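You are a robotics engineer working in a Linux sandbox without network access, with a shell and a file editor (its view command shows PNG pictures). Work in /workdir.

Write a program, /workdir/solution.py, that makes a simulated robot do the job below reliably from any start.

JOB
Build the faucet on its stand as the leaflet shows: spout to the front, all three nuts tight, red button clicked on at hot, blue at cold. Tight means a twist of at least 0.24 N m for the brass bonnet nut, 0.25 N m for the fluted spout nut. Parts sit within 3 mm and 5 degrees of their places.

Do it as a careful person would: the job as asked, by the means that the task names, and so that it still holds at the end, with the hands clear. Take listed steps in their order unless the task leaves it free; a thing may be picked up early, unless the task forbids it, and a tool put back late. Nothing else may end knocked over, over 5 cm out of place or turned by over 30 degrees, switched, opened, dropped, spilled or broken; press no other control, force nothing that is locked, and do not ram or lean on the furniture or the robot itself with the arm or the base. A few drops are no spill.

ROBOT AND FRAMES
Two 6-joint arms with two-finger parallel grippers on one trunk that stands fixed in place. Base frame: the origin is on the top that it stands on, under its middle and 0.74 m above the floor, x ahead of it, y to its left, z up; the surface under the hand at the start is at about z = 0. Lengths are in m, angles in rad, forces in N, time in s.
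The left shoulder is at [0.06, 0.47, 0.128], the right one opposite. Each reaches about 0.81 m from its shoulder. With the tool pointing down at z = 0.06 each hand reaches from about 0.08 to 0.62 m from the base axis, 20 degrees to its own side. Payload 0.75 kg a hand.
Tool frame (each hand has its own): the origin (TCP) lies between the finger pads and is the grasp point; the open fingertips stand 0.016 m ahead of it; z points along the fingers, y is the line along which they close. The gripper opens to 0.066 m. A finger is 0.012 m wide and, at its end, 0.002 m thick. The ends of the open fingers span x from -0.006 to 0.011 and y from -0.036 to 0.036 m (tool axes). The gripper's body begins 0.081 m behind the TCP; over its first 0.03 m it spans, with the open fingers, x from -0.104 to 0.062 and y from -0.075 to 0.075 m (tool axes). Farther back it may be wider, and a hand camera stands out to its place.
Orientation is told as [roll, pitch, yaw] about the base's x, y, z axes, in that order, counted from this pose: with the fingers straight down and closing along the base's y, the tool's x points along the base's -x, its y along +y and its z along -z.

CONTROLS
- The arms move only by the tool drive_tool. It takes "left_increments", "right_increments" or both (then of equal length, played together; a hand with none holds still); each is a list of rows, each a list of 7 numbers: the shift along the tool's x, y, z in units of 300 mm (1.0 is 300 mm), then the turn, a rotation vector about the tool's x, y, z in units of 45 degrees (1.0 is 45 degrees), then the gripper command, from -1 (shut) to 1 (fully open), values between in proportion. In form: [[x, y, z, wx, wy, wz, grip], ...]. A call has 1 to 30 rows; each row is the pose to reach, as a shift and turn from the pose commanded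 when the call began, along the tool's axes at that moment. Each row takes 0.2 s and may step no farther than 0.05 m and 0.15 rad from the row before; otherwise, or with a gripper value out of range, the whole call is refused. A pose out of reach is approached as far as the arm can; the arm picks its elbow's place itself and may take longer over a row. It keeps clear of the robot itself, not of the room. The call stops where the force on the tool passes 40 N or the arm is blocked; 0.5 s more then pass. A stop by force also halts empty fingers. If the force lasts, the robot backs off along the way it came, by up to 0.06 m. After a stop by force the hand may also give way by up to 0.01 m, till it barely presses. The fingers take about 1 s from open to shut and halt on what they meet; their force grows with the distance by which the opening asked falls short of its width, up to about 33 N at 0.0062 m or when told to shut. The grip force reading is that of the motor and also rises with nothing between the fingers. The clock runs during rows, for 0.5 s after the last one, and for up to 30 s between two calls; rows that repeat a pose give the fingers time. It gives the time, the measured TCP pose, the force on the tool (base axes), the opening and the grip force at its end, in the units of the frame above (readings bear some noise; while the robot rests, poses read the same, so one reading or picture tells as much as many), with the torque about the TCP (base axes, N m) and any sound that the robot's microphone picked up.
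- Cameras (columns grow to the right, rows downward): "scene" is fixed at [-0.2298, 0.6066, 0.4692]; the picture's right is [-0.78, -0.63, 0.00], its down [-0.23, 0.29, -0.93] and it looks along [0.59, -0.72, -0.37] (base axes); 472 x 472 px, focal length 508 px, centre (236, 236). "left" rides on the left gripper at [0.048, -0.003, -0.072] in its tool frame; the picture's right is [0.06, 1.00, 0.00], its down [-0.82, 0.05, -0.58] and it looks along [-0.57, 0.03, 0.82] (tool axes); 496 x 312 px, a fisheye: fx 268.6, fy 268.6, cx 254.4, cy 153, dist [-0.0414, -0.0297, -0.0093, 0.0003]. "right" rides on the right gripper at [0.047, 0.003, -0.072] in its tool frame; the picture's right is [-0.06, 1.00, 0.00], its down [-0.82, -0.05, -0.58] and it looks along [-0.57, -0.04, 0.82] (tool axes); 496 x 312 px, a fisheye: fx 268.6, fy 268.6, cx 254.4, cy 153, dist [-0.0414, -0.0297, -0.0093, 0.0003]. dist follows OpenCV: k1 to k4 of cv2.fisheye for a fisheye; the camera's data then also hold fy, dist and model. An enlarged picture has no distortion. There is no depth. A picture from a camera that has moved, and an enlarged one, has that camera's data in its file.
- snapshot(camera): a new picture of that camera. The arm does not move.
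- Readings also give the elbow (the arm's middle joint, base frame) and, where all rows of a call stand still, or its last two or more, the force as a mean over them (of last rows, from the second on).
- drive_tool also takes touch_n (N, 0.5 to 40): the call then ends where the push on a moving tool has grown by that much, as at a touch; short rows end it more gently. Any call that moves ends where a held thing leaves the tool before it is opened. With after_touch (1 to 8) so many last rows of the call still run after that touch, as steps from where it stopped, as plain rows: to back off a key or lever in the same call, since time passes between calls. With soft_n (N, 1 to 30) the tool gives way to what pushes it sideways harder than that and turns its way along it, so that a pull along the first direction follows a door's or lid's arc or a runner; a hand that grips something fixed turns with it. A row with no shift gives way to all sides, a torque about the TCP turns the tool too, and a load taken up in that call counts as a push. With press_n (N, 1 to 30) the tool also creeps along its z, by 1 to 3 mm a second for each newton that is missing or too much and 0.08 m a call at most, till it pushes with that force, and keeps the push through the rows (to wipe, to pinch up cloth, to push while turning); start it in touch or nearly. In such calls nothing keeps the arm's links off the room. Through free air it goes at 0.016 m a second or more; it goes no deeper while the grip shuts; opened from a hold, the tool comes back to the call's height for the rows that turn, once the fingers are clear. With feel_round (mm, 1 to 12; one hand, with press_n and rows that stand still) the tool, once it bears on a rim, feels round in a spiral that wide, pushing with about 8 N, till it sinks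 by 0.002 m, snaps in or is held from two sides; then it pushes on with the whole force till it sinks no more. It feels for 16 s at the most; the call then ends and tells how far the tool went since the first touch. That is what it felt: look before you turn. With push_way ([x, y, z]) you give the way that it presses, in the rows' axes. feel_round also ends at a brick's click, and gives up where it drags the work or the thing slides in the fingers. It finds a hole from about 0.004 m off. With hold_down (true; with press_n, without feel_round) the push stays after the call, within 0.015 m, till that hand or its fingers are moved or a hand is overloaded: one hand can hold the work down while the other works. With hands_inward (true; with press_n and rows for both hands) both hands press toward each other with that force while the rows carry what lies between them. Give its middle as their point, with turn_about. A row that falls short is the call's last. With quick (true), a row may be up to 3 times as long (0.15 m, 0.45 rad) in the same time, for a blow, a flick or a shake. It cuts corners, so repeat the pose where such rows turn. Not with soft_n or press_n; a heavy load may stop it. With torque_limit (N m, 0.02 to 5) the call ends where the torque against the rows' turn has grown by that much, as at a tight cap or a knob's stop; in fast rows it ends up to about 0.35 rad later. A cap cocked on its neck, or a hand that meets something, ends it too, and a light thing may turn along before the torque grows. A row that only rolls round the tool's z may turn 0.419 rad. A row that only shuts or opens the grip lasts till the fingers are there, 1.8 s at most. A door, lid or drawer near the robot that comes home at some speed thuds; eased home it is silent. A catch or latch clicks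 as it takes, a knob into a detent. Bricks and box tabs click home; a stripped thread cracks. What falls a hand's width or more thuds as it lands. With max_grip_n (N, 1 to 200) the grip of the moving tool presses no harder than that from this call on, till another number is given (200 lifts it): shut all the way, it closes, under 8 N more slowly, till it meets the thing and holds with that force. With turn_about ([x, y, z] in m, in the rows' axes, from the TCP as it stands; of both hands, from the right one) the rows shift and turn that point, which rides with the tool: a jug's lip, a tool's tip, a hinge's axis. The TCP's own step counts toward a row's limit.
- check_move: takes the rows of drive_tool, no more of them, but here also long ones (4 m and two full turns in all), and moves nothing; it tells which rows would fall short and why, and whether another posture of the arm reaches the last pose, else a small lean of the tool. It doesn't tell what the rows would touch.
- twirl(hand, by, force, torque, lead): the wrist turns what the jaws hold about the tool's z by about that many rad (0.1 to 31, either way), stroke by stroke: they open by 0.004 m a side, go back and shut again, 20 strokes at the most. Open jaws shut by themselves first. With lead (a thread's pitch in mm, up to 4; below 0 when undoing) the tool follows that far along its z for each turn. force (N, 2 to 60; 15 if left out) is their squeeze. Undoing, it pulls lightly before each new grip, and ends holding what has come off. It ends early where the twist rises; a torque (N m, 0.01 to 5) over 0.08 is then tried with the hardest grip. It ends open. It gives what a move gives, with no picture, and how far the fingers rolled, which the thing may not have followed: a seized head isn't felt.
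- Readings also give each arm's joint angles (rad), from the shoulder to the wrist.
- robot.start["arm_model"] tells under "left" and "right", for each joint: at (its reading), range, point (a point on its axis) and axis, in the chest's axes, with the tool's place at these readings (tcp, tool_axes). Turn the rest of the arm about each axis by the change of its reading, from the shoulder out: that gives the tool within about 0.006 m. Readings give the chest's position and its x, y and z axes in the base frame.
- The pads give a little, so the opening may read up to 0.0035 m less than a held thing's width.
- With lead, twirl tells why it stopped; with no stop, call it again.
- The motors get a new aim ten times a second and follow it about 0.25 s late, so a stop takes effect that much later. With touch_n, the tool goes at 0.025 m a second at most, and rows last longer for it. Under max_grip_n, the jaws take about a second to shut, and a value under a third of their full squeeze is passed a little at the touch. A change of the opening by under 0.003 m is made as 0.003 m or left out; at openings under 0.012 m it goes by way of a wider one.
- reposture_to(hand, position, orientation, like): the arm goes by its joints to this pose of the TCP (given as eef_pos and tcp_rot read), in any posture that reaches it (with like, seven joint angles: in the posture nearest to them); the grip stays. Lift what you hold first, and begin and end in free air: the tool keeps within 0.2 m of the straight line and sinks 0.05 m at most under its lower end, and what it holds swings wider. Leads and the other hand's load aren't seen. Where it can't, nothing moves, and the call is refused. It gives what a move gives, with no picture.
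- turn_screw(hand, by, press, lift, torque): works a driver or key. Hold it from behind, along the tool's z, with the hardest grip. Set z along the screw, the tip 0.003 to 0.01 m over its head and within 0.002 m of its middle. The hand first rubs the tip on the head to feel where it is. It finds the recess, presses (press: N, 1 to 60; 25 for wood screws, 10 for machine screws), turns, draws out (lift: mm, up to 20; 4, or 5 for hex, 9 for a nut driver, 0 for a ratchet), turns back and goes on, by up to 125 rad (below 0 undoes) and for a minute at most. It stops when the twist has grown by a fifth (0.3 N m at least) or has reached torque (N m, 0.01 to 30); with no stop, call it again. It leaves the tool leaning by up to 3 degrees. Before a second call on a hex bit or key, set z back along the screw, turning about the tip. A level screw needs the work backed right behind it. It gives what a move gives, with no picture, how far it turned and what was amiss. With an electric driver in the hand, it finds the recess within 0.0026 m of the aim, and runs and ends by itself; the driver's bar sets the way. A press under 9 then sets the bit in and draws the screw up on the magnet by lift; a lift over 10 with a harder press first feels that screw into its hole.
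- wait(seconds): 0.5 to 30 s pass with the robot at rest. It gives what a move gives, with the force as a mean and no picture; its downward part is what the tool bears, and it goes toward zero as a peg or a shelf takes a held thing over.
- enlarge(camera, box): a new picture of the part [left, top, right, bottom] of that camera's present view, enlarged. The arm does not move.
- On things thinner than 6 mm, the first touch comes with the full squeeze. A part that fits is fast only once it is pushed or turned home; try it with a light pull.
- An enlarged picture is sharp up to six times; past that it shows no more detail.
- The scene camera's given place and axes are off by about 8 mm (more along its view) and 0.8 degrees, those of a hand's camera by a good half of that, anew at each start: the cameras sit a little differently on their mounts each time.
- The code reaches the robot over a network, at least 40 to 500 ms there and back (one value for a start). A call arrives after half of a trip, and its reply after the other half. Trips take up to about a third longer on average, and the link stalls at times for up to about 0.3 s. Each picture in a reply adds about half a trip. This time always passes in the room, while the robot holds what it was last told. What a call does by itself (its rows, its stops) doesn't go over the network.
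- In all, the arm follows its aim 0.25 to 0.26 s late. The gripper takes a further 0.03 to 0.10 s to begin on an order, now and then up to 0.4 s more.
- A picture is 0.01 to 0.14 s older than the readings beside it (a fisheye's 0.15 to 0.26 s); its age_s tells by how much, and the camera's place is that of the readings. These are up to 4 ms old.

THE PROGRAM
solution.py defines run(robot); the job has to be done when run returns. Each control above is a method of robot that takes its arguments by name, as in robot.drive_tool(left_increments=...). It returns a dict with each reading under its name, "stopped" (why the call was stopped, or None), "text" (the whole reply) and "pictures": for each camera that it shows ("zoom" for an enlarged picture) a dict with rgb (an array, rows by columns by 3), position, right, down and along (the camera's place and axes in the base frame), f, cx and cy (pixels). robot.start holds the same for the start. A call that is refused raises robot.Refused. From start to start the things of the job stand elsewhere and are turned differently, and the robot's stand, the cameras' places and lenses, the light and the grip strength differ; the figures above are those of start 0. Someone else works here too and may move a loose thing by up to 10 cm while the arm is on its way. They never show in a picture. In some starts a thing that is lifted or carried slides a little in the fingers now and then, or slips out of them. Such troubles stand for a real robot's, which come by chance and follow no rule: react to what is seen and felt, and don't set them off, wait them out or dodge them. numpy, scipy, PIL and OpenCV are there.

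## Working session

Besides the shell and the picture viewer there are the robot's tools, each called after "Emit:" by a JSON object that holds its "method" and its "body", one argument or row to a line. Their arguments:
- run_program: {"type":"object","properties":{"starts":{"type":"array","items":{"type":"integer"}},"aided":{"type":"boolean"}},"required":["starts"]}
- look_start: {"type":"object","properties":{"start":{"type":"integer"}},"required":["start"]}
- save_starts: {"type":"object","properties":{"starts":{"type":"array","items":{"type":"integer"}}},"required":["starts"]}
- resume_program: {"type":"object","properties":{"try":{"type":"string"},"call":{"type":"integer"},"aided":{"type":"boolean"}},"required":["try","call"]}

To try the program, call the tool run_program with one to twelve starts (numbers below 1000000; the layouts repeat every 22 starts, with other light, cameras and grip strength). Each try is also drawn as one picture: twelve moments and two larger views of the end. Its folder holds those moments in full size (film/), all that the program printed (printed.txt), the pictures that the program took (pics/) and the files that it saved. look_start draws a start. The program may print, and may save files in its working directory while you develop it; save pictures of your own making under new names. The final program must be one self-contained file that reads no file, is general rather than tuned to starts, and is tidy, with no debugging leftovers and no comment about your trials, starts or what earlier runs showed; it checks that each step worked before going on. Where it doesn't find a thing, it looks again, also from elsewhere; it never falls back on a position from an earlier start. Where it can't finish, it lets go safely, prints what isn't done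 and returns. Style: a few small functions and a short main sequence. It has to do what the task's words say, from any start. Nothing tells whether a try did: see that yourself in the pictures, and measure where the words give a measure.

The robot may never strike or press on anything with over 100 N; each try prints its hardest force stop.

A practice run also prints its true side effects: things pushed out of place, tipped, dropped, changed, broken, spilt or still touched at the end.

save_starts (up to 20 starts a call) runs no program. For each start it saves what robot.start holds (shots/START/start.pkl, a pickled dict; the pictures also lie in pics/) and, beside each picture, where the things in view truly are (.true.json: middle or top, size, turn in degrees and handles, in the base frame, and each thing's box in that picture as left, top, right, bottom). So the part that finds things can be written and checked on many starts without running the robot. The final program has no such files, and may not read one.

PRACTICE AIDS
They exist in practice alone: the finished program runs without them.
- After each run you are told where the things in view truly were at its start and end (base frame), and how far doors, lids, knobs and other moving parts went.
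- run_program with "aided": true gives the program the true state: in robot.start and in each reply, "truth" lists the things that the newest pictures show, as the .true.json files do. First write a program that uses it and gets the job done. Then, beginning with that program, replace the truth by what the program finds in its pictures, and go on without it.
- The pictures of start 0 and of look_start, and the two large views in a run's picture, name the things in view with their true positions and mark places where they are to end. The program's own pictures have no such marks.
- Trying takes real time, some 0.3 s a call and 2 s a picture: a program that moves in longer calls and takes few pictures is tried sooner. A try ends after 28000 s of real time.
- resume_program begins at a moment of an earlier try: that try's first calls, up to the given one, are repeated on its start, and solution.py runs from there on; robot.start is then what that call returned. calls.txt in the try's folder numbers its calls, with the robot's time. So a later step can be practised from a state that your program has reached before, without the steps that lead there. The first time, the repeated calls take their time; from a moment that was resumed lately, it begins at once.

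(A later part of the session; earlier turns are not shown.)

```bash
cd /workdir && cat src/c_hand.py src/d_parts.py
```

```text
# ---------------------------------------------------------------- the arms

JOINTS = [0, 1, 3, 4, 5, 6]
OPEN = 66 * MM
WRIST, REACH = 0.2, 0.596
TOUCH = 13  # N: more than the joints' friction shows in the force
STIFFNESS = np.array([200, 200, 320, 90, 70, 14.0])
PLAY = np.array([3, 17, 6.8, 2.5, 3, 3.3]) / 1000
SAG = np.array([0, 21, 6, 0, 0, 0]) / 1000
# One finger, from its pad's face outward (tool axes): as two convex pieces, and the edge of its tip.
FINGER = np.array([[[-3.8, -0.4, 16.8], [7.6, -0.4, 16.8], [-3.8, 2.8, 16.8], [7.6, 2.8, 16.8],
                    [-11, -0.4, -25], [19, -0.4, -25], [-11, 22, -25], [19, 22, -25]],
                   [[-11, 2, -20], [19, 2, -20], [-11, 22, -20], [19, 22, -20],
                    [-14, 2, -58], [19, 2, -58], [-14, 50, -50], [19, 50, -45]]]) * MM
FINGERTIP = np.array([[7, 0, 16.3], [-3.2, 0, 16.3], [-6.7, 0, -5]]) * MM


@lru_cache(None)
def gripper(opening):
    """Points on the fingers, the gripper's body and the camera, in the tool's frame; the fingertips come first."""
    fingers = [(x, sign * (opening / MM / 2 + y), 16.5 - back) for back in range(0, 97, 6) for sign in (1, -1)
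               for x in np.linspace(max(-4 - 0.17 * back, -14), min(8 + 0.27 * back, 19), 5)
               for y in np.linspace(0, min(2.8 + 0.46 * back, 42), 3)]
    body = [(x, y, z) for x in np.linspace(-104, 62, 15) for y in np.linspace(-75, 75, 13) for z in (-81, -115)]
    camera = [(x, y, z) for x in (32, 45, 58, 70) for y in (-22, -7, 7, 22) for z in (-60, -85)]
    return np.array(fingers + body + camera) * MM


class Chain:
    """An arm's kinematics as the motors tell them, in the base frame."""

    def __init__(self, start, side):
        model, chest = start['arm_model'][side], pose(start['chest position'], np.array(start['chest axes']).T)
        self.zero, self.range = np.array(model['at'])[JOINTS], np.array(model['range'])[JOINTS]
        self.points = placed(chest, np.array(model['point'])[JOINTS])
        self.axes = unit(np.array(model['axis'])[JOINTS] @ chest[:3, :3].T)
        self.tool = chest @ pose(model['tcp'], Rotation.from_matrix(np.array(model['tool_axes']).T).as_matrix())

    def forward(self, angles):
        """The tool's pose and the Jacobian."""
        moved, points, axes = np.eye(4), [], []
        for point, axis, angle in zip(self.points, self.axes, angles - self.zero):
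            points.append(placed(moved, point))
            axes.append(moved[:3, :3] @ axis)
            rotation = turn(axis * angle)
            moved = moved @ pose(point - rotation @ point, rotation)
        tool = moved @ self.tool
        return tool, np.vstack([np.cross(axes, tool[:3, 3] - np.array(points)).T, np.transpose(axes)])

    def inverse(self, goal, angles, forward=None):
        """Joint angles for a pose, or None where it is out of reach."""
        for _ in range(40):
            tool, jacobian = (forward or self.forward)(angles)
            miss = gap(tool, goal)
            if abs(miss).max() < 2e-5:
                return angles if abs(angles[5]) < self.range[5, 1] else None
            step = np.linalg.solve(jacobian.T @ jacobian + 1e-6 * np.eye(6), jacobian.T @ miss)
            angles = angles + step * min(1, 0.4 / abs(step).max())
            angles = np.r_[np.clip(angles[:5], *self.range[:5].T), wrapped(angles[5])]
        return None


class Hand:
    """An arm with its gripper and camera. It works in the kit's frame and learns its own errors.

    The errors are: joint offsets (0-5), sag (6-7), the camera's mount (8-13), the base's place (14-17),
    the board's slide under the stand (18-20) and a rest (21-26) that holds only near where it was seen.
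    """

    SLIDE = np.array([0.5, 0.5, 1.5]) * MM
    REST = np.array([0.7, 0.7, 0.7, 2, 2, 1.5]) * MM

    def __init__(self, robot, side):
        self.robot, self.side, self.chain = robot, side, Chain(robot.start, side)
        self.outward = 1 if side == 'left' else -1
        self.seat = self.mount = invert(self.chain.tool) @ camera_pose(robot.start['pictures'][side])
        self.lens = robot.start['pictures'][side]
        self.kit = np.eye(4)
        self.errors = np.zeros(27)
        self.doubt = spread(0.03, 0.015, 0.015, 0.05, 0.02, 0.05, 0.03, 0.03, [0.004] * 3, [0.006] * 3,
                            0.03, 0.03, 0.002, 0.08, self.SLIDE, self.REST)
        self.angles = self.order = self.chain.zero
        self.bias, self.old_bias, self.lessons = np.zeros(6), np.zeros(6), 0
        self.opening, self.load, self.grip, self.snaps = OPEN, None, None, 0
        self.note(robot.start)

    # ---- where the hand is

    def base(self, errors):
        return slid(*errors[18:21]) @ upright(*errors[14:18]) @ invert(self.kit)

    def camera(self, errors=None, angles=None):
        errors, angles = self.errors if errors is None else errors, self.angles if angles is None else angles
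        forearm = 0.3 * np.cos(angles[1] + angles[2] - 1.37)
        sag = np.array([0, errors[6] * (0.306 * np.sin(angles[1] + 0.196) + forearm - 0.45), errors[7] * (forearm - 0.3), 0, 0, 0])
        tool = self.base(errors) @ self.chain.forward(angles + errors[:6] + sag)[0]
        return nudged(tool, errors[21:]) @ nudged(self.mount, errors[8:14])

    def true_forward(self, angles):
        axes = self.base(self.errors)[:3, :3]
        return self.camera(angles=angles) @ invert(self.seat), np.kron(np.eye(2), axes) @ self.chain.forward(angles)[1]

    @property
    def tool(self):
        return self.true_forward(self.angles)[0]

    def angles_for(self, goal, near=None):
        return self.chain.inverse(goal, self.angles if near is None else near, self.true_forward)

    @property
    def shoulder(self):
        return placed(self.base(self.errors), self.chain.points[1])

    def arm(self, tool):
        """From the shoulder to the wrist, for a pose of the tool."""
        return placed(tool, -WRIST * UP) - self.shoulder

    def within_reach(self, tool):
        """The pose, drawn in toward the shoulder if need be."""
        arm = self.arm(tool)
        excess = np.hypot(*arm[:2]) - np.sqrt(REACH ** 2 - arm[2] ** 2)
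        return pose(tool[:3, 3] - max(excess, 0) * unit(arm * [1, 1, 0]), tool[:3, :3])

    def above(self, goal):
        return self.tool[2, 3] - goal[2, 3]

    def note(self, reply):
        """Takes in the readings of a reply."""
        self.reply, side = reply, self.side
        self.width, self.force = reply[side + '_width'], np.array(reply[side + '_wrist_force'])
        self.twist = reply[side + '_moment'][2]
        rotation = Rotation.from_euler('xyz', reply[side + '_tcp_rot']).as_matrix() @ pointing(0)
        self.arrive(pose(reply[side + '_eef_pos'], rotation), np.array(reply[side + '_joint angles'])[JOINTS])

    def arrive(self, tool, near):
        """Follows the hand to a read pose; the farther it went, the less of the local rest holds."""
        angles = self.chain.inverse(tool, near)
        angles = near if angles is None else angles
        keep = np.ones(27)
        keep[21:] = np.exp(-np.linalg.norm((angles - self.angles) * [1, 1, 0.6, 1, 0.6, 0.3]) / 0.6)
        self.errors = self.errors * keep
        self.doubt = self.doubt * np.outer(keep, keep) + np.diag(np.r_[np.zeros(21), self.REST ** 2] * (1 - keep ** 2))
        self.angles = angles

    # ---- seeing

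    def fingers(self):
        """The fingers' pieces in the camera's frame."""
        to_camera = invert(self.seat)
        return [placed(to_camera, (piece + [0, self.width / 2, 0]) * [1, sign, 1]) for piece in FINGER for sign in (1, -1)]

    def picture(self, box, hidden=()):
        picture = self.robot.enlarge(camera=self.side, box=[float(edge) for edge in box])['pictures']['zoom']
        return View(picture, self.camera(), [*self.fingers(), *hidden])

    def close_up(self, points, margin=10 * MM):
        """An enlarged picture of the points, as far as they lie round the fingers."""
        camera, lens = self.camera(), self.lens
        local = (points - camera[:3, 3]) @ camera[:3, :3]
        matrix = np.array([[lens['f'], 0, lens['cx']], [0, lens['fy'], lens['cy']], [0, 0, 1]])
        pixels = cv2.fisheye.projectPoints(local[None], np.zeros(3), np.zeros(3), matrix, np.array(lens['dist']))[0][0]
        margin *= lens['f'] / np.linalg.norm(local, axis=1).min()
        return self.picture([*np.clip(pixels.min(0) - margin, (100, 0), (370, 270)), *np.clip(pixels.max(0) + margin, (140, 40), (410, 310))])

    def locate(self):
        """Finds where the hand truly is from the kit's edges in a wide picture; returns that, or None if they did not show."""
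        view = self.picture([60, 0, 450, 220], [placed(invert(self.seat), self.load.cloud())] if self.load else [])
        slide = self.errors[18:21]
        self.doubt[18:21, 18:21] += spread(self.SLIDE)

        def mismatch(errors):
            return np.r_[gap(view.camera, self.camera(errors)), errors[18:21] - slide]

        _, jacobian = slopes(lambda more: mismatch(self.errors + more), 27)
        for widening in (1, 9, 50):
            rest = spread([0.2 * MM] * 3, [0.001] * 3, [0] * 3) * widening
            step, information, share = fit(view, kit_outline, lambda more: nudged(view.camera, more[:6]),
                                           jacobian @ self.doubt @ jacobian.T * widening + rest,
                                           bent=lambda points, more: with_board_slid(points, slide + more[6:]))
            if share > 0.4:
                break
        else:
            log('  LOCATE FAILED %.2f' % share, keep(view, 'locate'))  #D
            return None
        if widening > 1 or np.linalg.norm(step[:3]) > 2.5 * MM or share < 0.55: log('   locate', widening, '%.2f' % share, mm(step[:6]))  #D
        self.doubt[21:, 21:] += rest[:6, :6]
        doubt = jacobian @ self.doubt @ jacobian.T
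        gain = self.doubt @ jacobian.T @ np.linalg.inv(doubt)
        self.doubt = self.doubt - gain @ (doubt - np.linalg.inv(np.linalg.inv(doubt) + information)) @ gain.T
        view.camera, slide = nudged(view.camera, step[:6]), slide + step[6:]
        for _ in range(3):
            self.errors = self.errors - gain @ mismatch(self.errors)
        return view

    def find_fingertips(self):
        """How well the open fingertips show, and how the camera sits by that."""
        view, guess = self.picture([120, 20, 390, 290]), nudged(self.mount, self.errors[8:14])
        view.clear[3:-3, 3:-3] = 1
        tips = [(FINGERTIP[::sign] + [0, self.width / 2, 0]) * [1, sign, 1] for sign in (1, -1)]
        outline = joined([(points, along, -0.6) for tip in tips for points, along in segments(tip, 0.5 * MM)])
        step, _, share = fit(view, lambda eye: outline, lambda more: nudged(guess, more), spread([2.5 * MM] * 3, 0.001, 0.001, 0.007))
        log('   tips %.2f' % share, mm(step))  #D
        return share, nudged(guess, step)

    # ---- moving

    def send(self, orders, **options):
        """Drives through joint orders; tells whether nothing stopped it."""
        queue, haste = [], 3 if 'quick' in options else 1
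        for before, order in zip([self.order, *orders], orders):
            step = gap(self.chain.forward(before)[0], self.chain.forward(order)[0])
            count = int(max(np.linalg.norm(step[:3]) / 0.044, np.linalg.norm(step[3:]) / 0.145) / haste) + 1
            queue += [before + (order - before) * (k + 1) / count for k in range(count)]
        for first in range(0, len(queue), 30):
            start, batch = invert(self.chain.forward(self.order)[0]), queue[first:first + 30]
            steps = [gap(np.eye(4), start @ self.chain.forward(order)[0]) for order in batch]
            rows = [[*map(float, step / ([0.3] * 3 + [np.pi / 4] * 3)), 2 * self.opening / OPEN - 1] for step in steps]
            self.note(self.robot.drive_tool(**{self.side + '_increments': rows}, **options))
            trace_call(self, batch)  #D
            self.order = batch[-1]
            self.snaps += 'snap' in self.reply['text'] or 'click' in self.reply['text']
            if self.old_bias is None and (self.reply['stopped'] or self.force[2] > 2 * TOUCH):
                self.old_bias = self.bias
            if self.reply['stopped']:
                self.order = self.angles
                return False
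        return True

    def restate(self):
        """Sets the commanded pose anew, in free air: at the start, after a stop and after a hard push it is known only roughly."""
        self.bias, self.old_bias = self.old_bias, None
        order = np.clip(self.angles + self.lead(self.angles), *self.chain.range.T)
        tool = self.chain.forward(order)[0]
        before = self.tool  #D
        with suppress(self.robot.Refused):
            self.note(self.robot.reposture_to(hand=self.side, position=tool[:3, 3].tolist(), like=np.insert(order, 2, 0).tolist(),
                                              orientation=Rotation.from_matrix(tool[:3, :3] @ pointing(0).T).as_euler('xyz').tolist()))
            self.order = order
        log('   restate', mm(gap(before, self.tool)), self.force, self.order is order)  #D

    def learn(self, angles, shares):
        """Makes up for a share of how far the hand has ended from joint angles, along and about each axis."""
        jacobian = self.chain.forward(angles)[1]
        self.bias = self.bias + np.linalg.solve(jacobian, shares * (jacobian @ (angles - self.angles)))

    def lead(self, angles, way=np.zeros(6), press=0):
        """How far the order has to run ahead of joints that turn that way while the hand presses down."""
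        lever = self.chain.forward(angles)[1][2]
        lead = self.bias - SAG + way * PLAY - press * lever / STIFFNESS
        lead[1] += (lever[1] + 0.4) * (0.035 - 0.027 * way[1])
        return lead

    def follow(self, path, press=None, way=np.zeros(6), **options):
        """Goes through joint angles. In free air (no press) it learns from how far it ends off."""
        orders, last = [], self.angles
        for angles in path:
            turning = abs(angles - last) > 5e-4
            way, last = np.where(turning, np.sign(angles - last), way), np.where(turning, angles, last)
            orders.append(np.clip(last + self.lead(last, way, press or 0), *self.chain.range.T))
        done = self.send([(self.order + orders[0]) / 2, *orders, orders[-1]], **options)
        if done and press is None and self.force[2] < TOUCH:
            self.lessons += 1
            self.learn(last, np.maximum([0.3, 0.3, 0.5, 0.5, 0.5, 0.3], 1 / self.lessons))
        return done

    def path(self, goals, pace):
        """Joint angles along straight lines through the poses."""
        start, path = self.tool, [self.angles]
        for goal in goals:
            step = gap(start, goal)
            count = int(max(np.linalg.norm(step[:3]) / pace, np.linalg.norm(step[3:]) / 0.11)) + 1
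            for k in range(count):
                path.append(self.angles_for(nudged(start, step * (k + 1) / count), path[-1]))
                if path[-1] is None:
                    raise Trouble('a place is out of reach')
            start = goal
        return path[1:]

    def move(self, *goals, pace=30 * MM, press=None):
        if not self.follow(self.path(goals, pace), press):
            raise Trouble(f'the {self.side} hand was stopped: {self.reply["stopped"]}')

    def settle(self, goal, slack):
        """Goes to a pose gently, and again while it ends too high or more than slack to the side; a touch from below ends it."""
        trace = []  #D
        for _ in range(8):
            self.move(goal, pace=4 * MM)
            trace.append('%.1f/%.1f' % (np.linalg.norm(gap(goal, self.tool)[:2]) / MM, self.above(goal) / MM))  #D
            if self.force[2] > TOUCH or self.above(goal) < 0.8 * MM and np.linalg.norm(gap(goal, self.tool)[:2]) < slack:
                break
        log('   settle', *trace)  #D

    def inch(self, aim, most, way=1, clear=np.inf):
        """Steps down (or up) to just past aim, or until most newtons move the hand no farther.

        Down to the height clear above aim it is free, and steers for the line through aim.
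        """
        push, snaps, step = 0, self.snaps, 3 * MM
        trace = []  #D
        while push <= most + 8 * (way * self.force[2] < most + 4) and way * self.above(aim) > -2 * MM and self.snaps == snaps:
            height = self.above(aim)
            angles = self.path([raised(aim, height - way * step)], 1)[-1]
            order = angles + self.lead(angles, way * self.downward(), way * push)
            if not self.send([(self.order + order) / 2, order]):
                self.check_stop()
                break
            if self.above(aim) > clear:
                self.learn(angles, np.array([0.4, 0.4, 0, 0, 0, 0]))
            gone = way * (height - self.above(aim))
            trace.append('%.1f/%.0f' % (self.above(aim) / MM, self.force[2]) + ('~%.1f' % (np.linalg.norm(gap(aim, self.tool)[:2]) / MM)) * int(clear < 1))  #D
            push = max(0, push + 4 * (gone < step / 2) - 2 * (gone > 1.5 * step))
            if self.force[2] > 32 and gone < 0.6 * MM:
                break
        if trace: log('   sink' if way > 0 else '   up', most, ' '.join(trace if len(trace) < 8 else trace[:2] + ['..'] + trace[-4:]), mm(gap(aim, self.tool))[:2])  #D

    def check_stop(self):
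        """A stop by force is no trouble while pressing; any other is."""
        if 'force' not in self.reply['stopped']:
            raise Trouble(f'the {self.side} hand was stopped: {self.reply["stopped"]}')

    def rise(self, height, pace=5 * MM):
        self.move(self.within_reach(raised(self.tool, height)), pace=pace, press=0)

    def jaws(self, opening):
        self.opening = opening
        self.send([self.order])
        self.send([self.order] * 2)

    def holding(self):
        """Whether the fingers are as far apart as their grip on the load should leave them."""
        return abs(self.width - self.opening) > MM and abs(self.width / MM - self.grip.width) < self.grip.give

    def downward(self):
        """The way that the joints turn when the hand sinks."""
        return np.clip(2 * np.linalg.solve(self.true_forward(self.angles)[1], [0, 0, -1, 0, 0, 0]), -1, 1)


# ---------------------------------------------------------------- the kinds of part
# A colour is a list of ranges of log(R/G), log(B/G) and log(G), in hundredths, against the board's wood.

CHROME = [((-32, 10, -90), (12, 46, 90))]
BRASS = [((-12, -150, -90), (30, -22, 90)), ((-26, 12, 10), (0, 42, 90))]
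WHITE = [((-28, 8, 5), (0, 42, 90))]
BLACK = [((-32, -8, -250), (16, 55, -72))]
BRICK = [((34, -6, -85), (72, 26, -15))]
GREEN = [((-110, -35, -100), (-45, 18, 45))]
RED = [((74, 12, -170), (160, 62, -40))]
BLUE = [((-110, 68, -110), (-46, 150, 10))]


@dataclass(frozen=True, eq=False)
class Grip:
    """How the fingers hold a part (mm and degrees, in the part's frame)."""
    low: float
    approach: float
    width: float
    release: float
    shut: float = 0
    give: float = 3
    along: float = 0
    aside: float = 0
    spins: tuple = tuple(range(0, 360, 15))
    pitches: tuple = (0, 4, -4, 8, -8, 12, -12, 17, -17, 22, -22)

    def tool(self, spin, pitch):
        """The tool's pose, with the fingertips' lower corner at the height low."""
        axes = pointing(spin * DEGREE, pitch * DEGREE)
        height = self.low + 4 * np.cos(pitch * DEGREE) + 5.5 * abs(np.sin(pitch * DEGREE))
        return pose((np.array([self.along, 0, height]) - axes @ [1.9, self.aside, 12]) * MM, axes)


@dataclass(frozen=True, eq=False)
class Kind:
    """A kind of part: how it looks and may lie about, and how the fingers fit it, press on its face, carry it and turn it."""
    name: str
    shape: Shape
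    colour: list
    spots: np.ndarray
    clarity: float
    grip: Grip
    face: Grip
    count: int = 1
    rests: tuple = (np.eye(4),)
    carry: Grip = None
    lever: Grip = None
    falls: tuple = ()
    droop: float = 0


def rests(yaws=(0,), pitch=0, height=0):
    """Poses in which a part may rest on a level top."""
    return tuple(pose(height * MM * UP, turn(yaw * DEGREE * UP) @ turn(pitch * DEGREE * LEFT)) for yaw in yaws)


def face(height, opening):
    """The fingertips set on a part's top, on both sides of what sticks out of it."""
    return Grip(height, opening, 0, opening + 9, pitches=(0, 4, 8, 12))


deck_plate = Kind('deck plate', PLATE, CHROME, np.array([(x, y, 12) for x in (-19, 19) for y in (-110, -40, 40, 110)]), 0.3,
                  Grip(1.5, 66, 55, 66, spins=(90, 270)), face(14, 31), rests=rests(np.arange(0, 180, 1.5)),
                  carry=Grip(2.5, 26, 14, 26, aside=21, spins=(90, 270)))
seal_ring = Kind('seal ring', RING, BLACK, circle(16.5, 4, 8), 0.3, Grip(-3, 52, 39, 50, shut=38.8, spins=tuple(range(0, 360, 30))),
                 face(4, 31), 2, rests() + rests(height=8))
FREE_RING = replace(seal_ring.grip, shut=37.4)
red_button = Kind('red button', BUTTON, RED, circle(4, 12), 0.35, Grip(3, 33, 19.6, 33), face(13.5, 0))
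blue_button = replace(red_button, name='blue button', colour=BLUE, clarity=0.25)
gasket = Kind('gasket', GASKET, BRICK, circle(8.5, 2.5), 0.3, Grip(-2, 37, 24, 36), face(2.5, 13), 2, rests() + rests(height=8.4))
diverter = Kind('diverter', DIVERTER, GREEN, np.outer([21, 25, 29, 33], UP), 0.15, Grip(24, 27, 11.5, 24), face(36, 0),
                rests=rests() + rests(range(0, 360, 10), 90, 6.5), carry=Grip(28, 17.5, 11.5, 20))
cartridge = Kind('cartridge', CARTRIDGE, WHITE, circle(8, 25), 0.25, Grip(30, 24, 7, 22), face(27, 13), 2,
                 falls=rests(range(0, 360, 6), 92, 12))
bonnet_nut = Kind('bonnet nut', BONNET, BRASS, circle(10, 22), 0.25, Grip(6, 46, 31, 46, spins=tuple(range(0, 360, 60))), face(22, 14), 2,
                  rests(range(0, 60, 10)))
dome = Kind('dome', DOME, CHROME, circle(13, 36), 0.35, Grip(10, 64, 49, 62), face(37.7, 14), 2)
between_arms = Grip(5, 38, 23, 35, give=4, spins=(45, 135, 225, 315))
handle = Kind('handle', HANDLE, CHROME, np.r_[circle(26, 14, 4), circle(17, 13, 4)], 0.18, between_arms, face(20, 12), 2,
              rests(range(0, 90, 6)), lever=between_arms)
spout = Kind('spout', SPOUT, CHROME, np.r_[circle(16, 42, 4), [(x, 0, z) for x, z in ((35, 24), (60, 30), (90, 45), (120, 60), (145, 64))]], 0.2,
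             Grip(32.5, 54, 39.6, 54, spins=(90, 270), pitches=(0, 4, -4, 8, -8)), face(42, 31),
             rests=sum((rests(range(0, 360, 2), pitch, pitch / 3) for pitch in (3, 7, 11, 15)), ()), droop=11,
             carry=Grip(17, 34, 15, 36, along=55, spins=(0, 180)), lever=Grip(38, 34, 15, 30, along=100, spins=(0, 180)))
spout_nut = Kind('spout nut', CAP, CHROME, circle(9, 27), 0.28, Grip(8, 52, 37, 50), face(29, 0))

# The kinds that are surest to be known come first.
KINDS = (deck_plate, seal_ring, red_button, blue_button, gasket, diverter, cartridge, bonnet_nut, dome, handle, spout, spout_nut)


@dataclass(eq=False)
class Part:
    kind: Kind
    place: np.ndarray

    def cloud(self):
        return placed(self.place, self.kind.shape.cloud)
```

```bash
cd /workdir && cat src/e_scene.py src/f_bench.py
```

```text
# ---------------------------------------------------------------- the bench

CELL = 2 * MM
XS, YS = np.arange(-0.26, 0.3, CELL), np.arange(-0.52, 0.52, CELL)
X, Y = np.meshgrid(XS, YS, indexing='ij')
ON_BOARD, ON_STAND = ((x0 < X) & (X < x1) & (y0 < Y) & (Y < y1) for x0, x1, y0, y1 in (BOARD, STAND))
FLOOR = np.where(ON_STAND, STAND_TOP, ON_BOARD * BOARD_TOP)
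KERBS = cv2.dilate(FLOOR, np.ones((3, 3), np.uint8))
LEAFLET = np.maximum(X - BOARD[1] - 3 * MM, 0) * 1.75 * (abs(Y) < 0.27)
POSTS = np.vstack([shape.cloud + [0, y, STAND_TOP] for shape, y in ((SIDE_POST, HOT), (MIDDLE_POST, MIDDLE), (SIDE_POST, COLD))])
BARE = [((-52, 38, -60), (-26, 65, 25)), ((-9, -12, -50), (10, 12, 30))]


def cells(points):
    return tuple(np.clip(((points[..., k] - ticks[0]) / CELL + 0.5).astype(int), 0, len(ticks) - 1) for k, ticks in enumerate((XS, YS)))


def swollen(image, radius):
    size = 2 * round(radius / CELL) + 1
    return cv2.dilate(image.astype(np.float32), cv2.getStructuringElement(cv2.MORPH_ELLIPSE, (size, size)))


def relief(points):
    """A height map of points."""
    heights = np.zeros(X.shape)
    np.maximum.at(heights, cells(points), points[:, 2])
    return cv2.morphologyEx(heights, cv2.MORPH_CLOSE, np.ones((3, 3), np.uint8))


def tones(view):
    """The picture's colours against that of the board."""
    rgb, shown = overhead(view, XS, YS, BOARD_TOP)
    wood = rgb[shown & ON_BOARD & (swollen(ON_STAND, 20 * MM) == 0)] + 5
    warmth = wood[:, 0] / wood[:, 2]
    ratio = (cv2.GaussianBlur(view.rgb, None, 0.7) + 5) / (np.median(wood[warmth >= np.percentile(warmth, 25)], 0) if len(wood) else 150)
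    return (np.log(ratio) @ [[100, 0, 0], [-100, -100, 100], [0, 100, 0]]).astype(np.float32)


def coloured(tone, colour):
    return np.any([cv2.inRange(tone, low, high) for low, high in colour], 0)


class Survey:
    """Several wide views of the bench, searched together."""

    def __init__(self, views):
        self.views, self.tones = views, [tones(view) for view in views]
        self.near = [np.hypot(X - view.eye[0], Y - view.eye[1]) < 0.34 for view in views]

    def gathered(self, images, heights):
        """For each cell: the sum of the views' images at that height over it, and how many views show it."""
        total = np.zeros((*X.shape, 2))
        for view, near, image in zip(self.views, self.near, images):
            pixels = view.pixels(np.c_[X[near], Y[near], heights[near]])
            x, y = np.clip(pixels + 0.5, 0, np.array(image.shape[::-1]) - 1).astype(int).T
            total[near] += np.c_[image[y, x], np.ones(len(x))] * view.clear[y, x, None]
        return total[..., 0], total[..., 1]

    def candidates(self, kind, rests, free):
        """The likeliest ways for the kind to rest, each with the cells where the colours allow it."""
        images, shares, options = [coloured(tone, kind.colour) for tone in self.tones], {}, []
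        for rest in rests:
            share = 0
            for x, y, z in np.round(placed(rest, kind.spots * MM) / [CELL, CELL, 4 * MM]).astype(int):
                if z not in shares:
                    votes, voters = self.gathered(images, FLOOR + z * 4 * MM)
                    votes = (votes / (voters + 0.3)).astype(np.float32)
                    shares[z] = free * (votes - cv2.blur(votes, (45, 45)) / 3)
                share = share + np.roll(shares[z], (-x, -y), (0, 1)) / len(kind.spots)
            options.append(((share * free).max(), rest, np.flatnonzero(free & (share > 0.3))))
        return [(rest, chosen) for _, rest, chosen in sorted(options, key=lambda option: -option[0])[:60] if len(chosen)]

    def clarity(self, shape, rest, feet):
        """How clearly the views show the shape's outline, for each of these places of its foot."""
        total, axes = np.zeros((2, len(feet))), rest[:3, :3]
        tiles = np.floor(feet[:, :2] / 0.07) @ [1, 100]
        for tile in np.unique(tiles):
            chosen = np.flatnonzero(tiles == tile)
            middle = feet[chosen].mean(0)
            for view, near in zip(self.views, self.near):
                if near[cells(middle)] and view.shows(view.pixels(feet[chosen] + 10 * MM * UP)).any():
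                    points, along = rough_outline(shape, tuple(np.round(5 * unit(view.eye - middle) @ axes)))
                    total[:, chosen] += view.agreement(points @ axes.T, along @ axes.T, feet[chosen], 1.2 * MM)
        return total[0] / (total[1] + 0.5)

    def resting(self, shape, place):
        """How a part near the board's edge rests: tipped steeply across it only if the views bear that out."""
        tipped = settled(shape, place)
        if tilt(tipped) < 0.35:
            return tipped
        return max(place, tipped, key=lambda way: self.clarity(shape, way, way[:3, 3] + lattice(2 * MM, MM, BACK, LEFT)).max())

    def find(self, kind, rests, count, free):
        """Up to count parts of a kind; the cells that they take up are struck from free."""
        sightings, parts = [], []
        for rest, chosen in self.candidates(kind, rests, free & ~(ON_STAND & (len(rests) > 100))):
            feet = np.c_[X.flat[chosen], Y.flat[chosen], FLOOR.flat[chosen]] + rest[:3, 3]
            clarity = self.clarity(kind.shape, rest, feet)
            sightings += [(clarity[k], pose(feet[k], rest[:3, :3])) for k in np.flatnonzero(clarity > kind.clarity)]
        for clarity, place in sorted(sightings, key=lambda sighting: -sighting[0]):
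            if len(parts) <= count and free[cells(placed(place, kind.spots * MM))].all():  #D
                log('   found', kind.name, '%.2f' % clarity, brief(place), 'SPARE' if len(parts) == count else '')  #D
                if len(parts) == count: break  #D
            if len(parts) < count and free[cells(placed(place, kind.spots * MM))].all():
                parts.append(Part(kind, self.resting(kind.shape, place)))
                free &= ~footprint(parts[-1], 4 * MM)
        return parts

    def clutter(self):
        """A height map of all that shows on the board, such as holders, and of bulky things beside it."""
        edges, voters = self.gathered([np.hypot(*view.grain(1.0)[..., :2].T).T for view in self.views], FLOOR + 8 * MM)
        low = cv2.medianBlur((edges > 0.3 * (voters + 1)).astype(np.uint8), 3) > 0
        low &= swollen(~ON_BOARD | ON_STAND, 8 * MM) == 0
        heights = (BOARD_TOP + 16 * MM) * (swollen(swollen(low, 4 * MM) == 0, 8 * MM) == 0)
        bare, solid = [coloured(tone, BARE) for tone in self.tones], ~ON_BOARD & (LEAFLET == 0)
        for height in (40 * MM, 60 * MM, 80 * MM):
            votes, voters = self.gathered(bare, np.full(X.shape, height))
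            solid &= (votes == 0) & (voters > 1)
            heights[swollen(swollen(~solid, 14 * MM) == 0, 14 * MM) > 0] = height
        return heights


def settled(shape, place):
    """The pose that a part takes where it lies across the edge of the board."""
    points = placed(place, shape.cloud)
    floor = FLOOR[cells(points)]
    if np.ptp(floor) != BOARD_TOP:
        return place
    levers = np.c_[np.ones(len(points)), points[:, :2] - place[:2, 3]]
    rise, along_x, along_y = linprog(levers.mean(0), -levers, points[:, 2] - floor, bounds=(None, None)).x
    return nudged(place, np.array([0, 0, rise, along_y, -along_x, 0])) if np.hypot(along_x, along_y) > 0.05 else place


def footprint(part, margin):
    """The cells that a part covers, with its holes and a margin."""
    covered = cv2.morphologyEx(relief(part.cloud() + UP), cv2.MORPH_CLOSE, cv2.getStructuringElement(cv2.MORPH_ELLIPSE, (17, 17)))
    return swollen(covered, margin) > 0


class Room:
    """Tells how far points keep from a height map."""

    def __init__(self, heights):
        self.layers = np.array([-swollen(-heights, 2 * MM), *(swollen(heights, margin * MM) for margin in range(0, 13, 2))])

    def clearance(self, points):
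        """In mm, up to 12; -2 where they graze it and -4 where they hit it."""
        return 2 * (self.layers[(slice(None), *cells(points))] < points[:, 2]).all(1).sum() - 4

    def lift(self, points):
        """How far the points must rise to pass over everything near them."""
        return (self.layers[-1][cells(points)] - points[:, 2]).max()


class Bench:
    """The two hands, and what they know of the things on the bench."""

    def __init__(self, robot):
        self.hands = Hand(robot, 'right'), Hand(robot, 'left')
        self.loose, self.fitted, self.clutter = [], [], np.zeros(X.shape)
        self.busy, self.near_post = None, False

    @property
    def snaps(self):
        return sum(hand.snaps for hand in self.hands)

    def heights(self, without=None):
        clouds = [part.cloud() for part in self.loose + self.fitted if part is not without]
        return np.maximum.reduce([FLOOR, LEAFLET, relief(np.vstack([POSTS, *clouds]))])

    def top(self, place):
        """The height of a post with what is on it."""
        return self.heights()[np.hypot(X - place[0, 3], Y - place[1, 3]) < 15 * MM].max()

    def rooms(self, part):
        """What surely, and what may be in the way of the fingers that handle a part."""
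        heights = self.heights(without=part) * (swollen(relief(POSTS), 10 * MM) == 0)
        return Room(heights), Room(np.maximum(heights, self.clutter * ~footprint(part, 6 * MM)))

    def nearest_hand(self, place):
        return min(self.hands, key=lambda hand: np.linalg.norm(place[:3, 3] - hand.shoulder))

    def park(self):
        if self.busy:
            self.travel(self.busy, pose([-0.05, 0.39 * self.busy.outward, 0.26], pointing(-0.5 * self.busy.outward)))
        self.busy = None

    def travel(self, hand, goal):
        """Takes a hand to a pose, over whatever lies between and with the other hand out of the way."""
        if self.busy is not hand:
            self.park()
        self.busy, origin, goal = hand, hand.tool, hand.within_reach(goal)
        end, stretch = hand.angles_for(goal), gap(origin, goal)[:3]
        if end is None:
            raise Trouble('a place is out of reach')
        room = Room(np.maximum(np.maximum(self.heights(), self.clutter), 85 * MM))
        body = np.vstack([gripper(hand.opening), *([hand.load.cloud()] if hand.load else [])])
        shares = np.linspace(0, 1, 2 + int(max(np.linalg.norm(stretch) / 0.025, abs(end - hand.angles).max() / 0.1)))
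        way = [pose(origin[:3, 3] + share * stretch, hand.true_forward(hand.angles + share * (end - hand.angles))[0][:3, :3])
               for share in shares]
        lifts = np.array([max(room.lift(placed(tool, body)), 0) + 12 * MM for tool in way])
        lifts = (lifts - 0.5 * abs(shares[:, None] - shares) * np.linalg.norm(stretch[:2])).max(1)
        way = [*map(raised, way, lifts), *(raised(goal, height * MM) for height in (12, 8, 5, 2.5, 0))]
        if hand.old_bias is not None:
            hand.rise(lifts[0] + 10 * MM, pace=20 * MM)
            hand.restate()
        hand.move(*map(hand.within_reach, way))

    def look_from(self, hand, x, y, z, inward, lean=0):
        """A located view from the hand's own side of the bench, or None."""
        hand.opening = OPEN
        self.travel(hand, pose([x, y * hand.outward, z], pointing(-inward * hand.outward, lean)))
        return hand.locate()


# ---------------------------------------------------------------- getting to know the bench

def find_stand(bench):
    right, left = bench.hands
    right.restate()
    left.restate()
    left.move(pose([0.22, 0.33, 0.27], pointing(-0.5)))
    for x, y, yaw in ((0.33, -0.15, 0), (0.25, -0.1, 0), (0.3, -0.2, 0.5), (0.3, -0.05, -0.5)):
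        right.move(pose([x, y, 0.28], pointing(yaw)))
        kit = find_kit(right.picture([20, 0, 490, 200]))
        if kit is not None:
            right.kit = left.kit = kit
            return
    raise Trouble('the stand is nowhere to be seen')


def calibrate(bench):
    """Lets each hand learn its errors from the kit, and where its fingertips are."""
    base = np.zeros(4)
    for hand in bench.hands:
        hand.errors[14:18], sightings = base, []
        views = [bench.look_from(hand, 0, *where) for where in ((0.2, 0.22, 0), (0.2, 0.22, 0.7), (0.28, 0.2, 1.5), (0.2, 0.17, 0.3, 0.35))]
        for where in ((0.28, 0.14, 0.5), (0.25, 0.16, -0.5), (0.25, 0.14, 1, 0.3), (0.22, 0.14, 0), (0.3, 0.17, 0.2)):
            if sum(share > 0.75 for share, _ in sightings) < 2:
                views.append(bench.look_from(hand, 0, *where))
                sightings.append(hand.find_fingertips())
        share, hand.seat = max(sightings, key=lambda sighting: sighting[0])
        if share < 0.5 or sum(view is not None for view in views) < 3:
            raise Trouble(f'the {hand.side} hand cannot find its bearings')
        base = hand.errors[14:18]


VIEWPOINTS = ((0, 0.17, 0, 0), (0.03, 0.17, 1.2, 0.2), (0.02, 0.27, 1.57, 0), (0.02, 0.38, 1.57, 0), (0.08, 0.28, 0, 0.1),
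              (-0.02, 0.27, -0.3, 0), (-0.12, 0.24, 0, 0))


def survey(bench, wanted):
    """Finds the parts that are still to be fitted; it looks again from elsewhere while the wanted kind is missing."""
    views = []
    for back, out in ((0, 0), (-0.07, -0.06), (0.03, 0.06)):
        for hand in sorted(bench.hands, key=lambda hand: hand is not bench.busy):
            views += [bench.look_from(hand, x + back, y + out, 0.19, inward, lean) for x, y, inward, lean in VIEWPOINTS]
        for view in filter(None, views[-14:]): keep(view, 'wide')  #D
        seen, bench.loose = Survey([view for view in views if view]), []
        free = (LEAFLET == 0) & (swollen(relief(POSTS), 2 * MM) == 0)
        for kind in KINDS:
            missing = kind.count - sum(part.kind is kind for part in bench.fitted)
            for rests in (kind.rests, kind.falls):
                parts = seen.find(kind, rests, missing, free) if missing and rests else []
                bench.loose += parts
                missing -= len(parts)
        bench.clutter = seen.clutter()
        if any(part.kind is wanted for part in bench.loose):
            return
    raise Trouble(f'no {wanted.name} is to be seen')


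# ---------------------------------------------------------------- planning

GRAZING = 100
STEEP = (45, -45, 52, -52, 60, -60, 67, -67, 80, -80, 90, -90)


@dataclass
class Carry:
    """A way to take a part to a goal; hold is the tool's pose in the part's frame."""
    hand: Hand
    part: Part
    grip: Grip
    hold: np.ndarray
    goal: np.ndarray


def effort(hand, tool, above, opening, rooms, easy_roll=1.3):
    """How awkward it is for a hand to come down by so much to a pose; infinite where it cannot."""
    arm = hand.arm(raised(tool, above))
    stretch = np.linalg.norm(arm)
    if stretch > 0.592 or np.hypot(*arm[:2]) < 0.17:
        return np.inf
    points = np.vstack([placed(tool, gripper(opening)), placed(raised(tool, above / 2), gripper(OPEN))])
    sure, likely = (room.clearance(points) for room in rooms)
    roll, lean = wrapped(bearing(-tool[:, 0]) - bearing(arm)), np.pi - tilt(tool)
    costs = np.array([(12 - sure) / 4, (12 - likely) / 8, max(stretch - 0.56, 0) / 0.015, roll / easy_roll])
    return costs @ costs + lean / 0.12 + GRAZING * (sure < 0) if sure > -4 and lean < 1.2 else np.inf


def holds(part, grip):
    """Each way for the fingers to take the part where it lies, with how far the floor keeps them up."""
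    for pitch in STEEP if tilt(part.place) > 1 else grip.pitches:
        for spin in grip.spins:
            tool = part.place @ grip.tool(spin, pitch)
            tips = placed(tool, gripper(grip.approach * MM)[:30])
            lift = max((KERBS[cells(tips)] + 0.8 * MM - tips[:, 2]).max(), 0)
            if abs(tool[2, 1]) < 0.25 and lift < 7 * MM:
                yield invert(part.place) @ raised(tool, lift), lift


def plan(bench, part, grip, goals, above, least=np.inf):
    """The least awkward way to bring a part down by so much to one of the goals (each with a cost), or None.

    A light grip closes across the arm's direction, where the hand is steadiest.
    """
    rooms, easy_roll = bench.rooms(part), 0.3 if grip.shut else 1.3
    takes = [(effort(hand, part.place @ hold, 55 * MM, grip.approach * MM, rooms, easy_roll) + lift / (2 * MM), hand, hold)
             for hold, lift in holds(part, grip) for hand in bench.hands]
    best = None
    for take, hand, hold in sorted(takes, key=lambda option: option[0]):
        for extra, goal in goals:
            if take + extra >= least:
                break
            total = take + extra + effort(hand, raised(goal @ hold, 4 * MM), above, grip.release * MM, rooms)
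            if total < least and all(hand.angles_for(place @ hold) is not None for place in (part.place, goal, raised(goal, above))):
                least, best = total, Carry(hand, part, grip, hold, goal)
    if best: log('  plan', part.kind.name, best.hand.side, '%.1f' % least, brieft(part.place @ best.hold), '->', brieft(best.goal @ best.hold))  #D
    return best


def come_over(bench, part, grip):
    """Brings the handiest hand over a part on its post; gives that hand and its pose in the part's frame."""
    rooms = bench.rooms(part)
    options = [(effort(hand, part.place @ hold, 25 * MM, grip.approach * MM, rooms)
                + (np.linalg.norm(gap(hand.tool, part.place @ hold)[3:]) if hand is bench.busy else 4), hand, hold)
               for hold, _ in holds(part, grip) for hand in bench.hands]
    _, hand, hold = min(options, key=lambda option: option[0])
    tool, hand.opening = part.place @ hold, OPEN * 0.6
    bench.travel(hand, raised(tool, max(bench.top(part.place) + 26 * MM - tool[2, 3], 25 * MM)))
    hand.locate()
    hand.jaws(grip.approach * MM)
    hand.settle(hand.within_reach(raised(tool, hand.above(tool) - 5 * MM)), 0.8 * MM)
    return hand, hold


def free_places(bench, part, seat):
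    """Where a part can be laid down, each place with what it costs to take it to its seat from there."""
    taken = (np.maximum(bench.heights(), bench.clutter) > FLOOR) | ON_STAND
    barred = (swollen(taken, 22 * MM) > 0) | (swollen(FLOOR, 12 * MM) + swollen(-FLOOR, 12 * MM) > 0)
    kind, hand, rooms, places = part.kind, bench.nearest_hand(seat), bench.rooms(part), []
    ways, tools = rests(range(0, 360, 30), kind.droop, kind.droop / 3), [kind.grip.tool(spin, 0) for spin in kind.grip.spins[::3] + kind.grip.spins[-1:]]
    if tilt(part.place) > 1:
        ways, tools = (kind.rests + kind.falls)[1::4], [kind.grip.tool(0, 52), kind.grip.tool(180, -52)]
    for spot in lattice(0.3, 0.015, BACK, LEFT):
        if -0.18 < spot[0] < 0.15 and not barred[cells(spot)]:
            cost = None
            for rest in ways:
                goal = raised(pose(spot), FLOOR[cells(spot)]) @ rest
                if not barred[cells(placed(goal, kind.shape.cloud[::15]))].any():
                    if cost is None or not kind.shape.round or tilt(rest) > 1:
                        cost = min(effort(hand, raised(goal @ tool, 4 * MM), 55 * MM, kind.grip.approach * MM, rooms) for tool in tools)
                    places.append((cost + np.linalg.norm(gap(goal, seat)[:2]) / 0.04, goal))
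    return sorted(places, key=lambda place: place[0])
```

```bash
cd /workdir && cat src/g_skills.py
```

```text
# ---------------------------------------------------------------- taking and laying down

SLIDES = np.vstack([lattice(MM, 0.5 * MM, BACK, LEFT) - depth * MM * UP for depth in range(3, 13)])


def sight(hand, part, shifts, swing):
    """A part's pose and how clearly it shows (1 is clear), from a close look; it may be shifted, and its far end swung round.

    If that suits clearly better, a held part has slid down in the fingers.
    """
    shape, held = part.kind.shape, part is hand.load
    place = hand.tool @ part.place if held else part.place
    view = hand.close_up(placed(place, shape.cloud))
    turns = np.zeros((1, 3)) if shape.round and tilt(place) < 1 else lattice(swing / shape.size, MM / shape.size, UP)
    found, clarity = match(view, shape, place, shifts, turns)
    if part.kind is seal_ring:
        found, share = match_ring(view, found)
        clarity = (share - 0.3) * 1.2
    elif held:
        lower, then = match(view, shape, place, SLIDES, turns)
        if then > 1.1 * clarity: log('   other? %.2f -> %.2f' % (clarity, then), mm(gap(place, lower)))  #D
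        if then > 1.25 * max(clarity, 0.7 * part.kind.clarity):
            found, clarity = lower, then
    tag = ('held ' if hand.load else 'pre ' if shifts[:, 0].any() else 'set ') + part.kind.name  #D
    log('  ', tag, keep_fit(view, tag, shape, found, guess=place), brief(found), 'moved', mm(gap(place, found))[[0, 1, 2, 5]], 'c %.2f' % clarity, truth(hand.robot, tag, found), 'slide', (hand.errors[18:20] / MM).round(1))  #D
    return found, clarity / part.kind.clarity


def see_load(hand, tipping=0.6):
    """Looks how the part sits in the fingers; tells whether it shows there, and has tipped by less than so much."""
    place, clarity = sight(hand, hand.load, lattice(3 * MM, 0.5 * MM, BACK, LEFT), 6 * MM)
    step, hand.load.place = gap(hand.tool @ hand.load.place, place), invert(hand.tool) @ place
    return clarity > 0.7 and step[2] > -4 * MM and np.hypot(*step[3:5]) < tipping


def in_fingers(hand, look=False):
    """Whether the load is still held: a firm grip tells by its width, a light one only by sight."""
    if hand.grip.shut:
        return see_load(hand)
    if look and hand.holding():
        see_load(hand)
    return hand.holding()


def check_grip(hand, look=False):
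    if not in_fingers(hand, look):
        raise Trouble(f'the {hand.load.kind.name} is not in the fingers')


def take_hold(hand, part, grip, hold):
    """Brings the open fingers down round a part and grips it; beside a thin part they first feel for the floor."""
    tool = part.place @ hold
    hand.settle(tool, (0.5 if grip.shut else 1.5) * MM)
    if part.cloud()[:, 2].max() < FLOOR[cells(part.place[:3, 3])] + 7 * MM:
        hand.inch(tool, 4)
        hand.follow([hand.angles], 0)
    log('   reach', mm(gap(tool, hand.tool)), hand.force)  #D
    if hand.above(tool) > 2.5 * MM:
        raise Trouble(f'something keeps the fingers from the {part.kind.name}')
    hand.jaws(grip.shut * MM)
    log('   shut', mm(gap(tool, hand.tool))[:3], 'w %.1f' % (hand.width / MM), 'f', hand.reply[hand.side + '_grasp_force'])  #D
    hand.grip, hand.load = grip, Part(part.kind, invert(hand.tool) @ part.place)
    hand.load.place[1, 3] = invert(hold)[1, 3]
    if not grip.shut:
        check_grip(hand)


def ease_off(hand):
    """Draws a lightly held ring off its peg, along its own axis so that it does not bind; tells whether it comes along."""
    way = np.r_[(hand.tool @ hand.load.place)[:3, 2], 0, 0, 0]
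    hand.inch(nudged(hand.tool, 4 * MM * way), 24, way=-1, clear=-np.inf)
    if not see_load(hand, 0.12):
        return False
    hand.move(nudged(hand.tool, 12 * MM * way), pace=2 * MM, press=0)
    return True


def pick_up(bench, carry):
    """Looks at a part closely, grips and raises it. Tells whether it has it, or else has to plan for it anew."""
    hand, part, grip = carry.hand, carry.part, carry.grip
    hand.opening, hand.load, planned = OPEN, None, part.place @ carry.hold
    above = min(part.cloud()[:, 2].max() - planned[2, 3] + 30 * MM, 55 * MM)
    bench.travel(hand, raised(planned, above))
    hand.locate()
    part.place, clarity = sight(hand, part, lattice(6 * MM, 0.5 * MM, BACK, LEFT), 6 * MM)
    tool = part.place @ carry.hold
    if clarity < 0.6:
        raise Trouble(f'the {part.kind.name} is not where it was')
    if np.hypot(*gap(planned, tool)[3:5]) > 0.2:
        return False
    hand.jaws(grip.approach * MM)
    hand.settle(raised(tool, above - 8 * MM), 1.2 * MM)
    take_hold(hand, part, grip, carry.hold)
    if grip.shut and not ease_off(hand):
        let_go(hand)
        part.place = part.place @ upright(0, 0, 0, 10 * DEGREE)
        return False
    hand.rise((25 if grip.shut else 40) * MM)
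    check_grip(hand)
    bench.loose.remove(part)
    return True


def let_go(hand):
    """Opens the fingers and draws them up clear of the part; returns that."""
    part, hand.load = Part(hand.load.kind, hand.tool @ hand.load.place), None
    hand.follow([hand.angles], 0)
    hand.jaws(hand.grip.release * MM)
    hand.rise(max(part.cloud()[:, 2].max() + 22 * MM - hand.tool[2, 3], 20 * MM))
    return part


def lay_down(bench, hand, goal):
    tool = goal @ invert(hand.load.place)
    bench.travel(hand, raised(tool, 12 * MM))
    check_grip(hand)
    hand.inch(tool, 4, clear=2 * MM)
    part = let_go(hand)
    log('   laid', brief(part.place))  #D
    part.place = pose([*part.place[:2, 3], goal[2, 3]], goal[:3, :3])
    bench.loose.append(part)
    return part


def open_hand(hand):
    if hand.load:
        let_go(hand)
    else:
        hand.jaws(min(hand.width + 8 * MM, OPEN))
        hand.rise(30 * MM)


def free_hand(bench):
    """After a mishap: lays down what the hand still holds and returns it, else opens the hand and draws it up."""
    hand = bench.busy
    if hand is None:
        return None
    if hand.load and hand.holding():
        part, hold = Part(hand.load.kind, hand.tool @ hand.load.place), invert(hand.load.place)
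        rooms, places = bench.rooms(part), free_places(bench, part, part.place)[:400]
        _, goal = min(places, key=lambda place: place[0] + effort(hand, raised(place[1] @ hold, 4 * MM), 30 * MM, hand.grip.release * MM, rooms))
        hand.rise(np.clip(bench.top(part.place) + 5 * MM - part.place[2, 3], 5 * MM, 90 * MM))
        return lay_down(bench, hand, goal)
    open_hand(hand)
    return None


# ---------------------------------------------------------------- fitting by touch

TIGHT = 0.45  # N m at the wrist's motor: what the nuts need, the joint's friction and a margin


SEARCH = np.c_[np.r_[np.zeros((2, 3)), circle(1.4 * MM, 0)[[0, 3, 1, 4, 2, 5]]], np.zeros((8, 3))]


def find_way_on(hand, aim, rim):
    """Sets the held part on the mouth of its post, at the height rim above aim, hopping about until it goes in; gives the aim that fits."""
    for hop, shift in enumerate(SEARCH):
        target = nudged(aim, shift)
        if hop:
            hand.rise(4 * MM, pace=2 * MM)
            hand.settle(raised(target, rim + 5 * MM), 0.6 * MM)
        depth = min(2 * MM, rim)
        hand.inch(raised(target, rim - depth), 4, clear=depth + MM)
        if hand.above(aim) < rim - 1.8 * MM:
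            return target
    raise Trouble(f'the {hand.load.kind.name} does not find its way on')


def wiggle(hand, aim, radius):
    """Presses lightly and feels round in a circle, with a slight twist."""
    centre = raised(aim, hand.above(aim) - MM)
    steps = [size * radius * np.array([np.cos(angle), np.sin(angle), 0, 0, 0, 10 * np.sin(2 * angle)])
             for angle, size in zip(np.arange(12) * np.pi / 4, [0.5, *[1] * 9, 0.5, 0])]
    if not hand.follow(hand.path([nudged(centre, step) for step in steps], 1), 5, hand.downward()):
        hand.check_stop()
    log('   wiggle %.1f' % (radius / MM), mm(gap(aim, hand.tool))[:3])  #D


def lower(hand, aim, push, slack):
    """Brings the held part down its post until the hand is at aim or within slack of it, feeling for the way where it is held up."""
    hand.inch(aim, 4)
    level, tries = hand.above(aim), 0
    while hand.above(aim) > (1.5 * MM if tries < 2 else slack):
        if tries == 4:
            raise Trouble(f'the {hand.load.kind.name} does not go on')
        tries += 1
        wiggle(hand, aim, (0.2 + tries) * MM)
        hand.inch(aim, push)
        if hand.above(aim) < level - 4 * MM:
            level, tries = hand.above(aim), 1


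def press_on(bench, part, push, below, spin):
    """Presses on a part's face until it gives no more; tells how far it stands above its place, down to so far below."""
    hand, hold = come_over(bench, part, replace(part.kind.face, spins=(spin, spin + 180)))
    aim = part.place @ hold
    hand.inch(raised(aim, -below), push)
    if hand.above(aim) > 2 * MM and push > 4:
        wiggle(hand, aim, 1.2 * MM)
        hand.inch(raised(aim, -below), push)
    proud = hand.above(aim)
    hand.follow([hand.angles], 0)
    hand.opening = part.kind.face.release * MM
    hand.rise(15 * MM)
    log('   proud %.1f' % (proud / MM))  #D
    return proud


def screw_stroke(hand, rows):
    """Turns the held nut clockwise by two thirds of a turn, pressing lightly; tells whether it got tight on the way."""
    clockwise = -np.sign(hand.true_forward(hand.angles)[1][5, 5]) * np.eye(6)[5]
    order = hand.angles + hand.lead(hand.angles, hand.downward(), 2) * (clockwise == 0)
    for stretch in np.linspace(0, 240 * DEGREE, rows + 1)[1:].reshape(-1, 30):
        if not hand.send([order + clockwise * angle for angle in stretch], torque_limit=0.12):
            break
    else:
        log('   stroke', brieft(hand.tool), 'w %.1f Mz %.2f' % (hand.width / MM, hand.twist), hand.force)  #D
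        return False
    order[5] = hand.angles[5]
    for _ in range(12):
        order = order + clockwise * 3 * DEGREE
        if not hand.send([order] * 2):
            raise Trouble('a nut jams')
        log('    creep', brieft(hand.tool), 'lag %.2f Mz %.2f w %.1f' % ((order - hand.angles) @ clockwise * STIFFNESS[5], hand.twist, hand.width / MM))  #D
        if hand.twist > TIGHT:
            return True
    return False


def tighten(bench, part, seat, brisk=0):
    """Screws a nut down to the height seat, stroke by stroke; the first so many may be brisk."""
    hand, grip = bench.nearest_hand(part.place), part.kind.grip
    first = bearing(hand.arm(part.place)) + 135 * DEGREE
    position, flat = [*part.place[:2, 3], seat + grip.tool(0, 0)[2, 3] + 3 * MM], bearing(part.place[:, 0])
    hand.opening = grip.release * MM
    for stroke in range(12):
        tool = pose(position, pointing(first + wrapped(flat - first, 60 * DEGREE)))
        if stroke == 0:
            bench.travel(hand, raised(tool, 45 * MM))
            hand.locate()
            hand.settle(raised(tool, 35 * MM), 1.5 * MM)
        else:
            hand.follow([np.r_[hand.angles[:5], hand.angles_for(tool)[5]]], 0, quick=True)
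        hand.move(tool, pace=5 * MM)
        hand.jaws(0)
        if not -3 < hand.width / MM - grip.width < 7:
            raise Trouble(f'the fingers missed the {part.kind.name}')
        tight, flat = screw_stroke(hand, 30 if stroke < brisk else 60), bearing(-hand.tool[:, 0])
        hand.follow([hand.angles], 0)
        hand.jaws(grip.release * MM)
        part.place = upright(*position[:2], seat if tight else part.place[2, 3], flat)
        if tight:
            return hand.rise(20 * MM)
    raise Trouble(f'the {part.kind.name} does not get tight')


def skew(bench, part, yaws):
    """Looks how a part is turned on its post; tells how far that is from the nearest of the yaws."""
    hand, middle, size = bench.nearest_hand(part.place), part.cloud().mean(0), part.kind.shape.size
    for side in (0, 0.6, -0.6):
        hand.opening = OPEN
        over = upright(*middle[:2], 0.19 + size / 5, bearing(hand.arm(part.place)) + side)
        bench.travel(hand, over @ pose([-0.03, 0, 0], pointing(0)))
        hand.locate()
        place, clarity = sight(hand, part, lattice(MM, 0.5 * MM, UP), min(0.8 * size, 50 * MM))
        if clarity > 0.8:
            part.place = upright(*part.place[:3, 3], bearing(place[:, 0]))
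            return min((wrapped(bearing(place[:, 0]) - yaw * DEGREE) for yaw in yaws), key=abs)
    raise Trouble(f'the {part.kind.name} does not show on its post')


def swing(bench, part, angle):
    """Turns a part on its post."""
    hand, hold = come_over(bench, part, part.kind.lever)
    take_hold(hand, part, part.kind.lever, hold)
    aim = goal = part.place @ upright(0, 0, 0, angle) @ invert(hand.load.place)
    for _ in range(4):
        hand.move(aim, pace=2 * MM, press=0)
        aim = nudged(aim, 0.8 * gap(hand.tool, goal) * [1, 1, 0, 0, 0, 1])
        log('    swing', mm(gap(goal, hand.tool)), hand.force)  #D
    part.place = upright(*part.place[:3, 3], bearing(let_go(hand).place[:, 0]))
```

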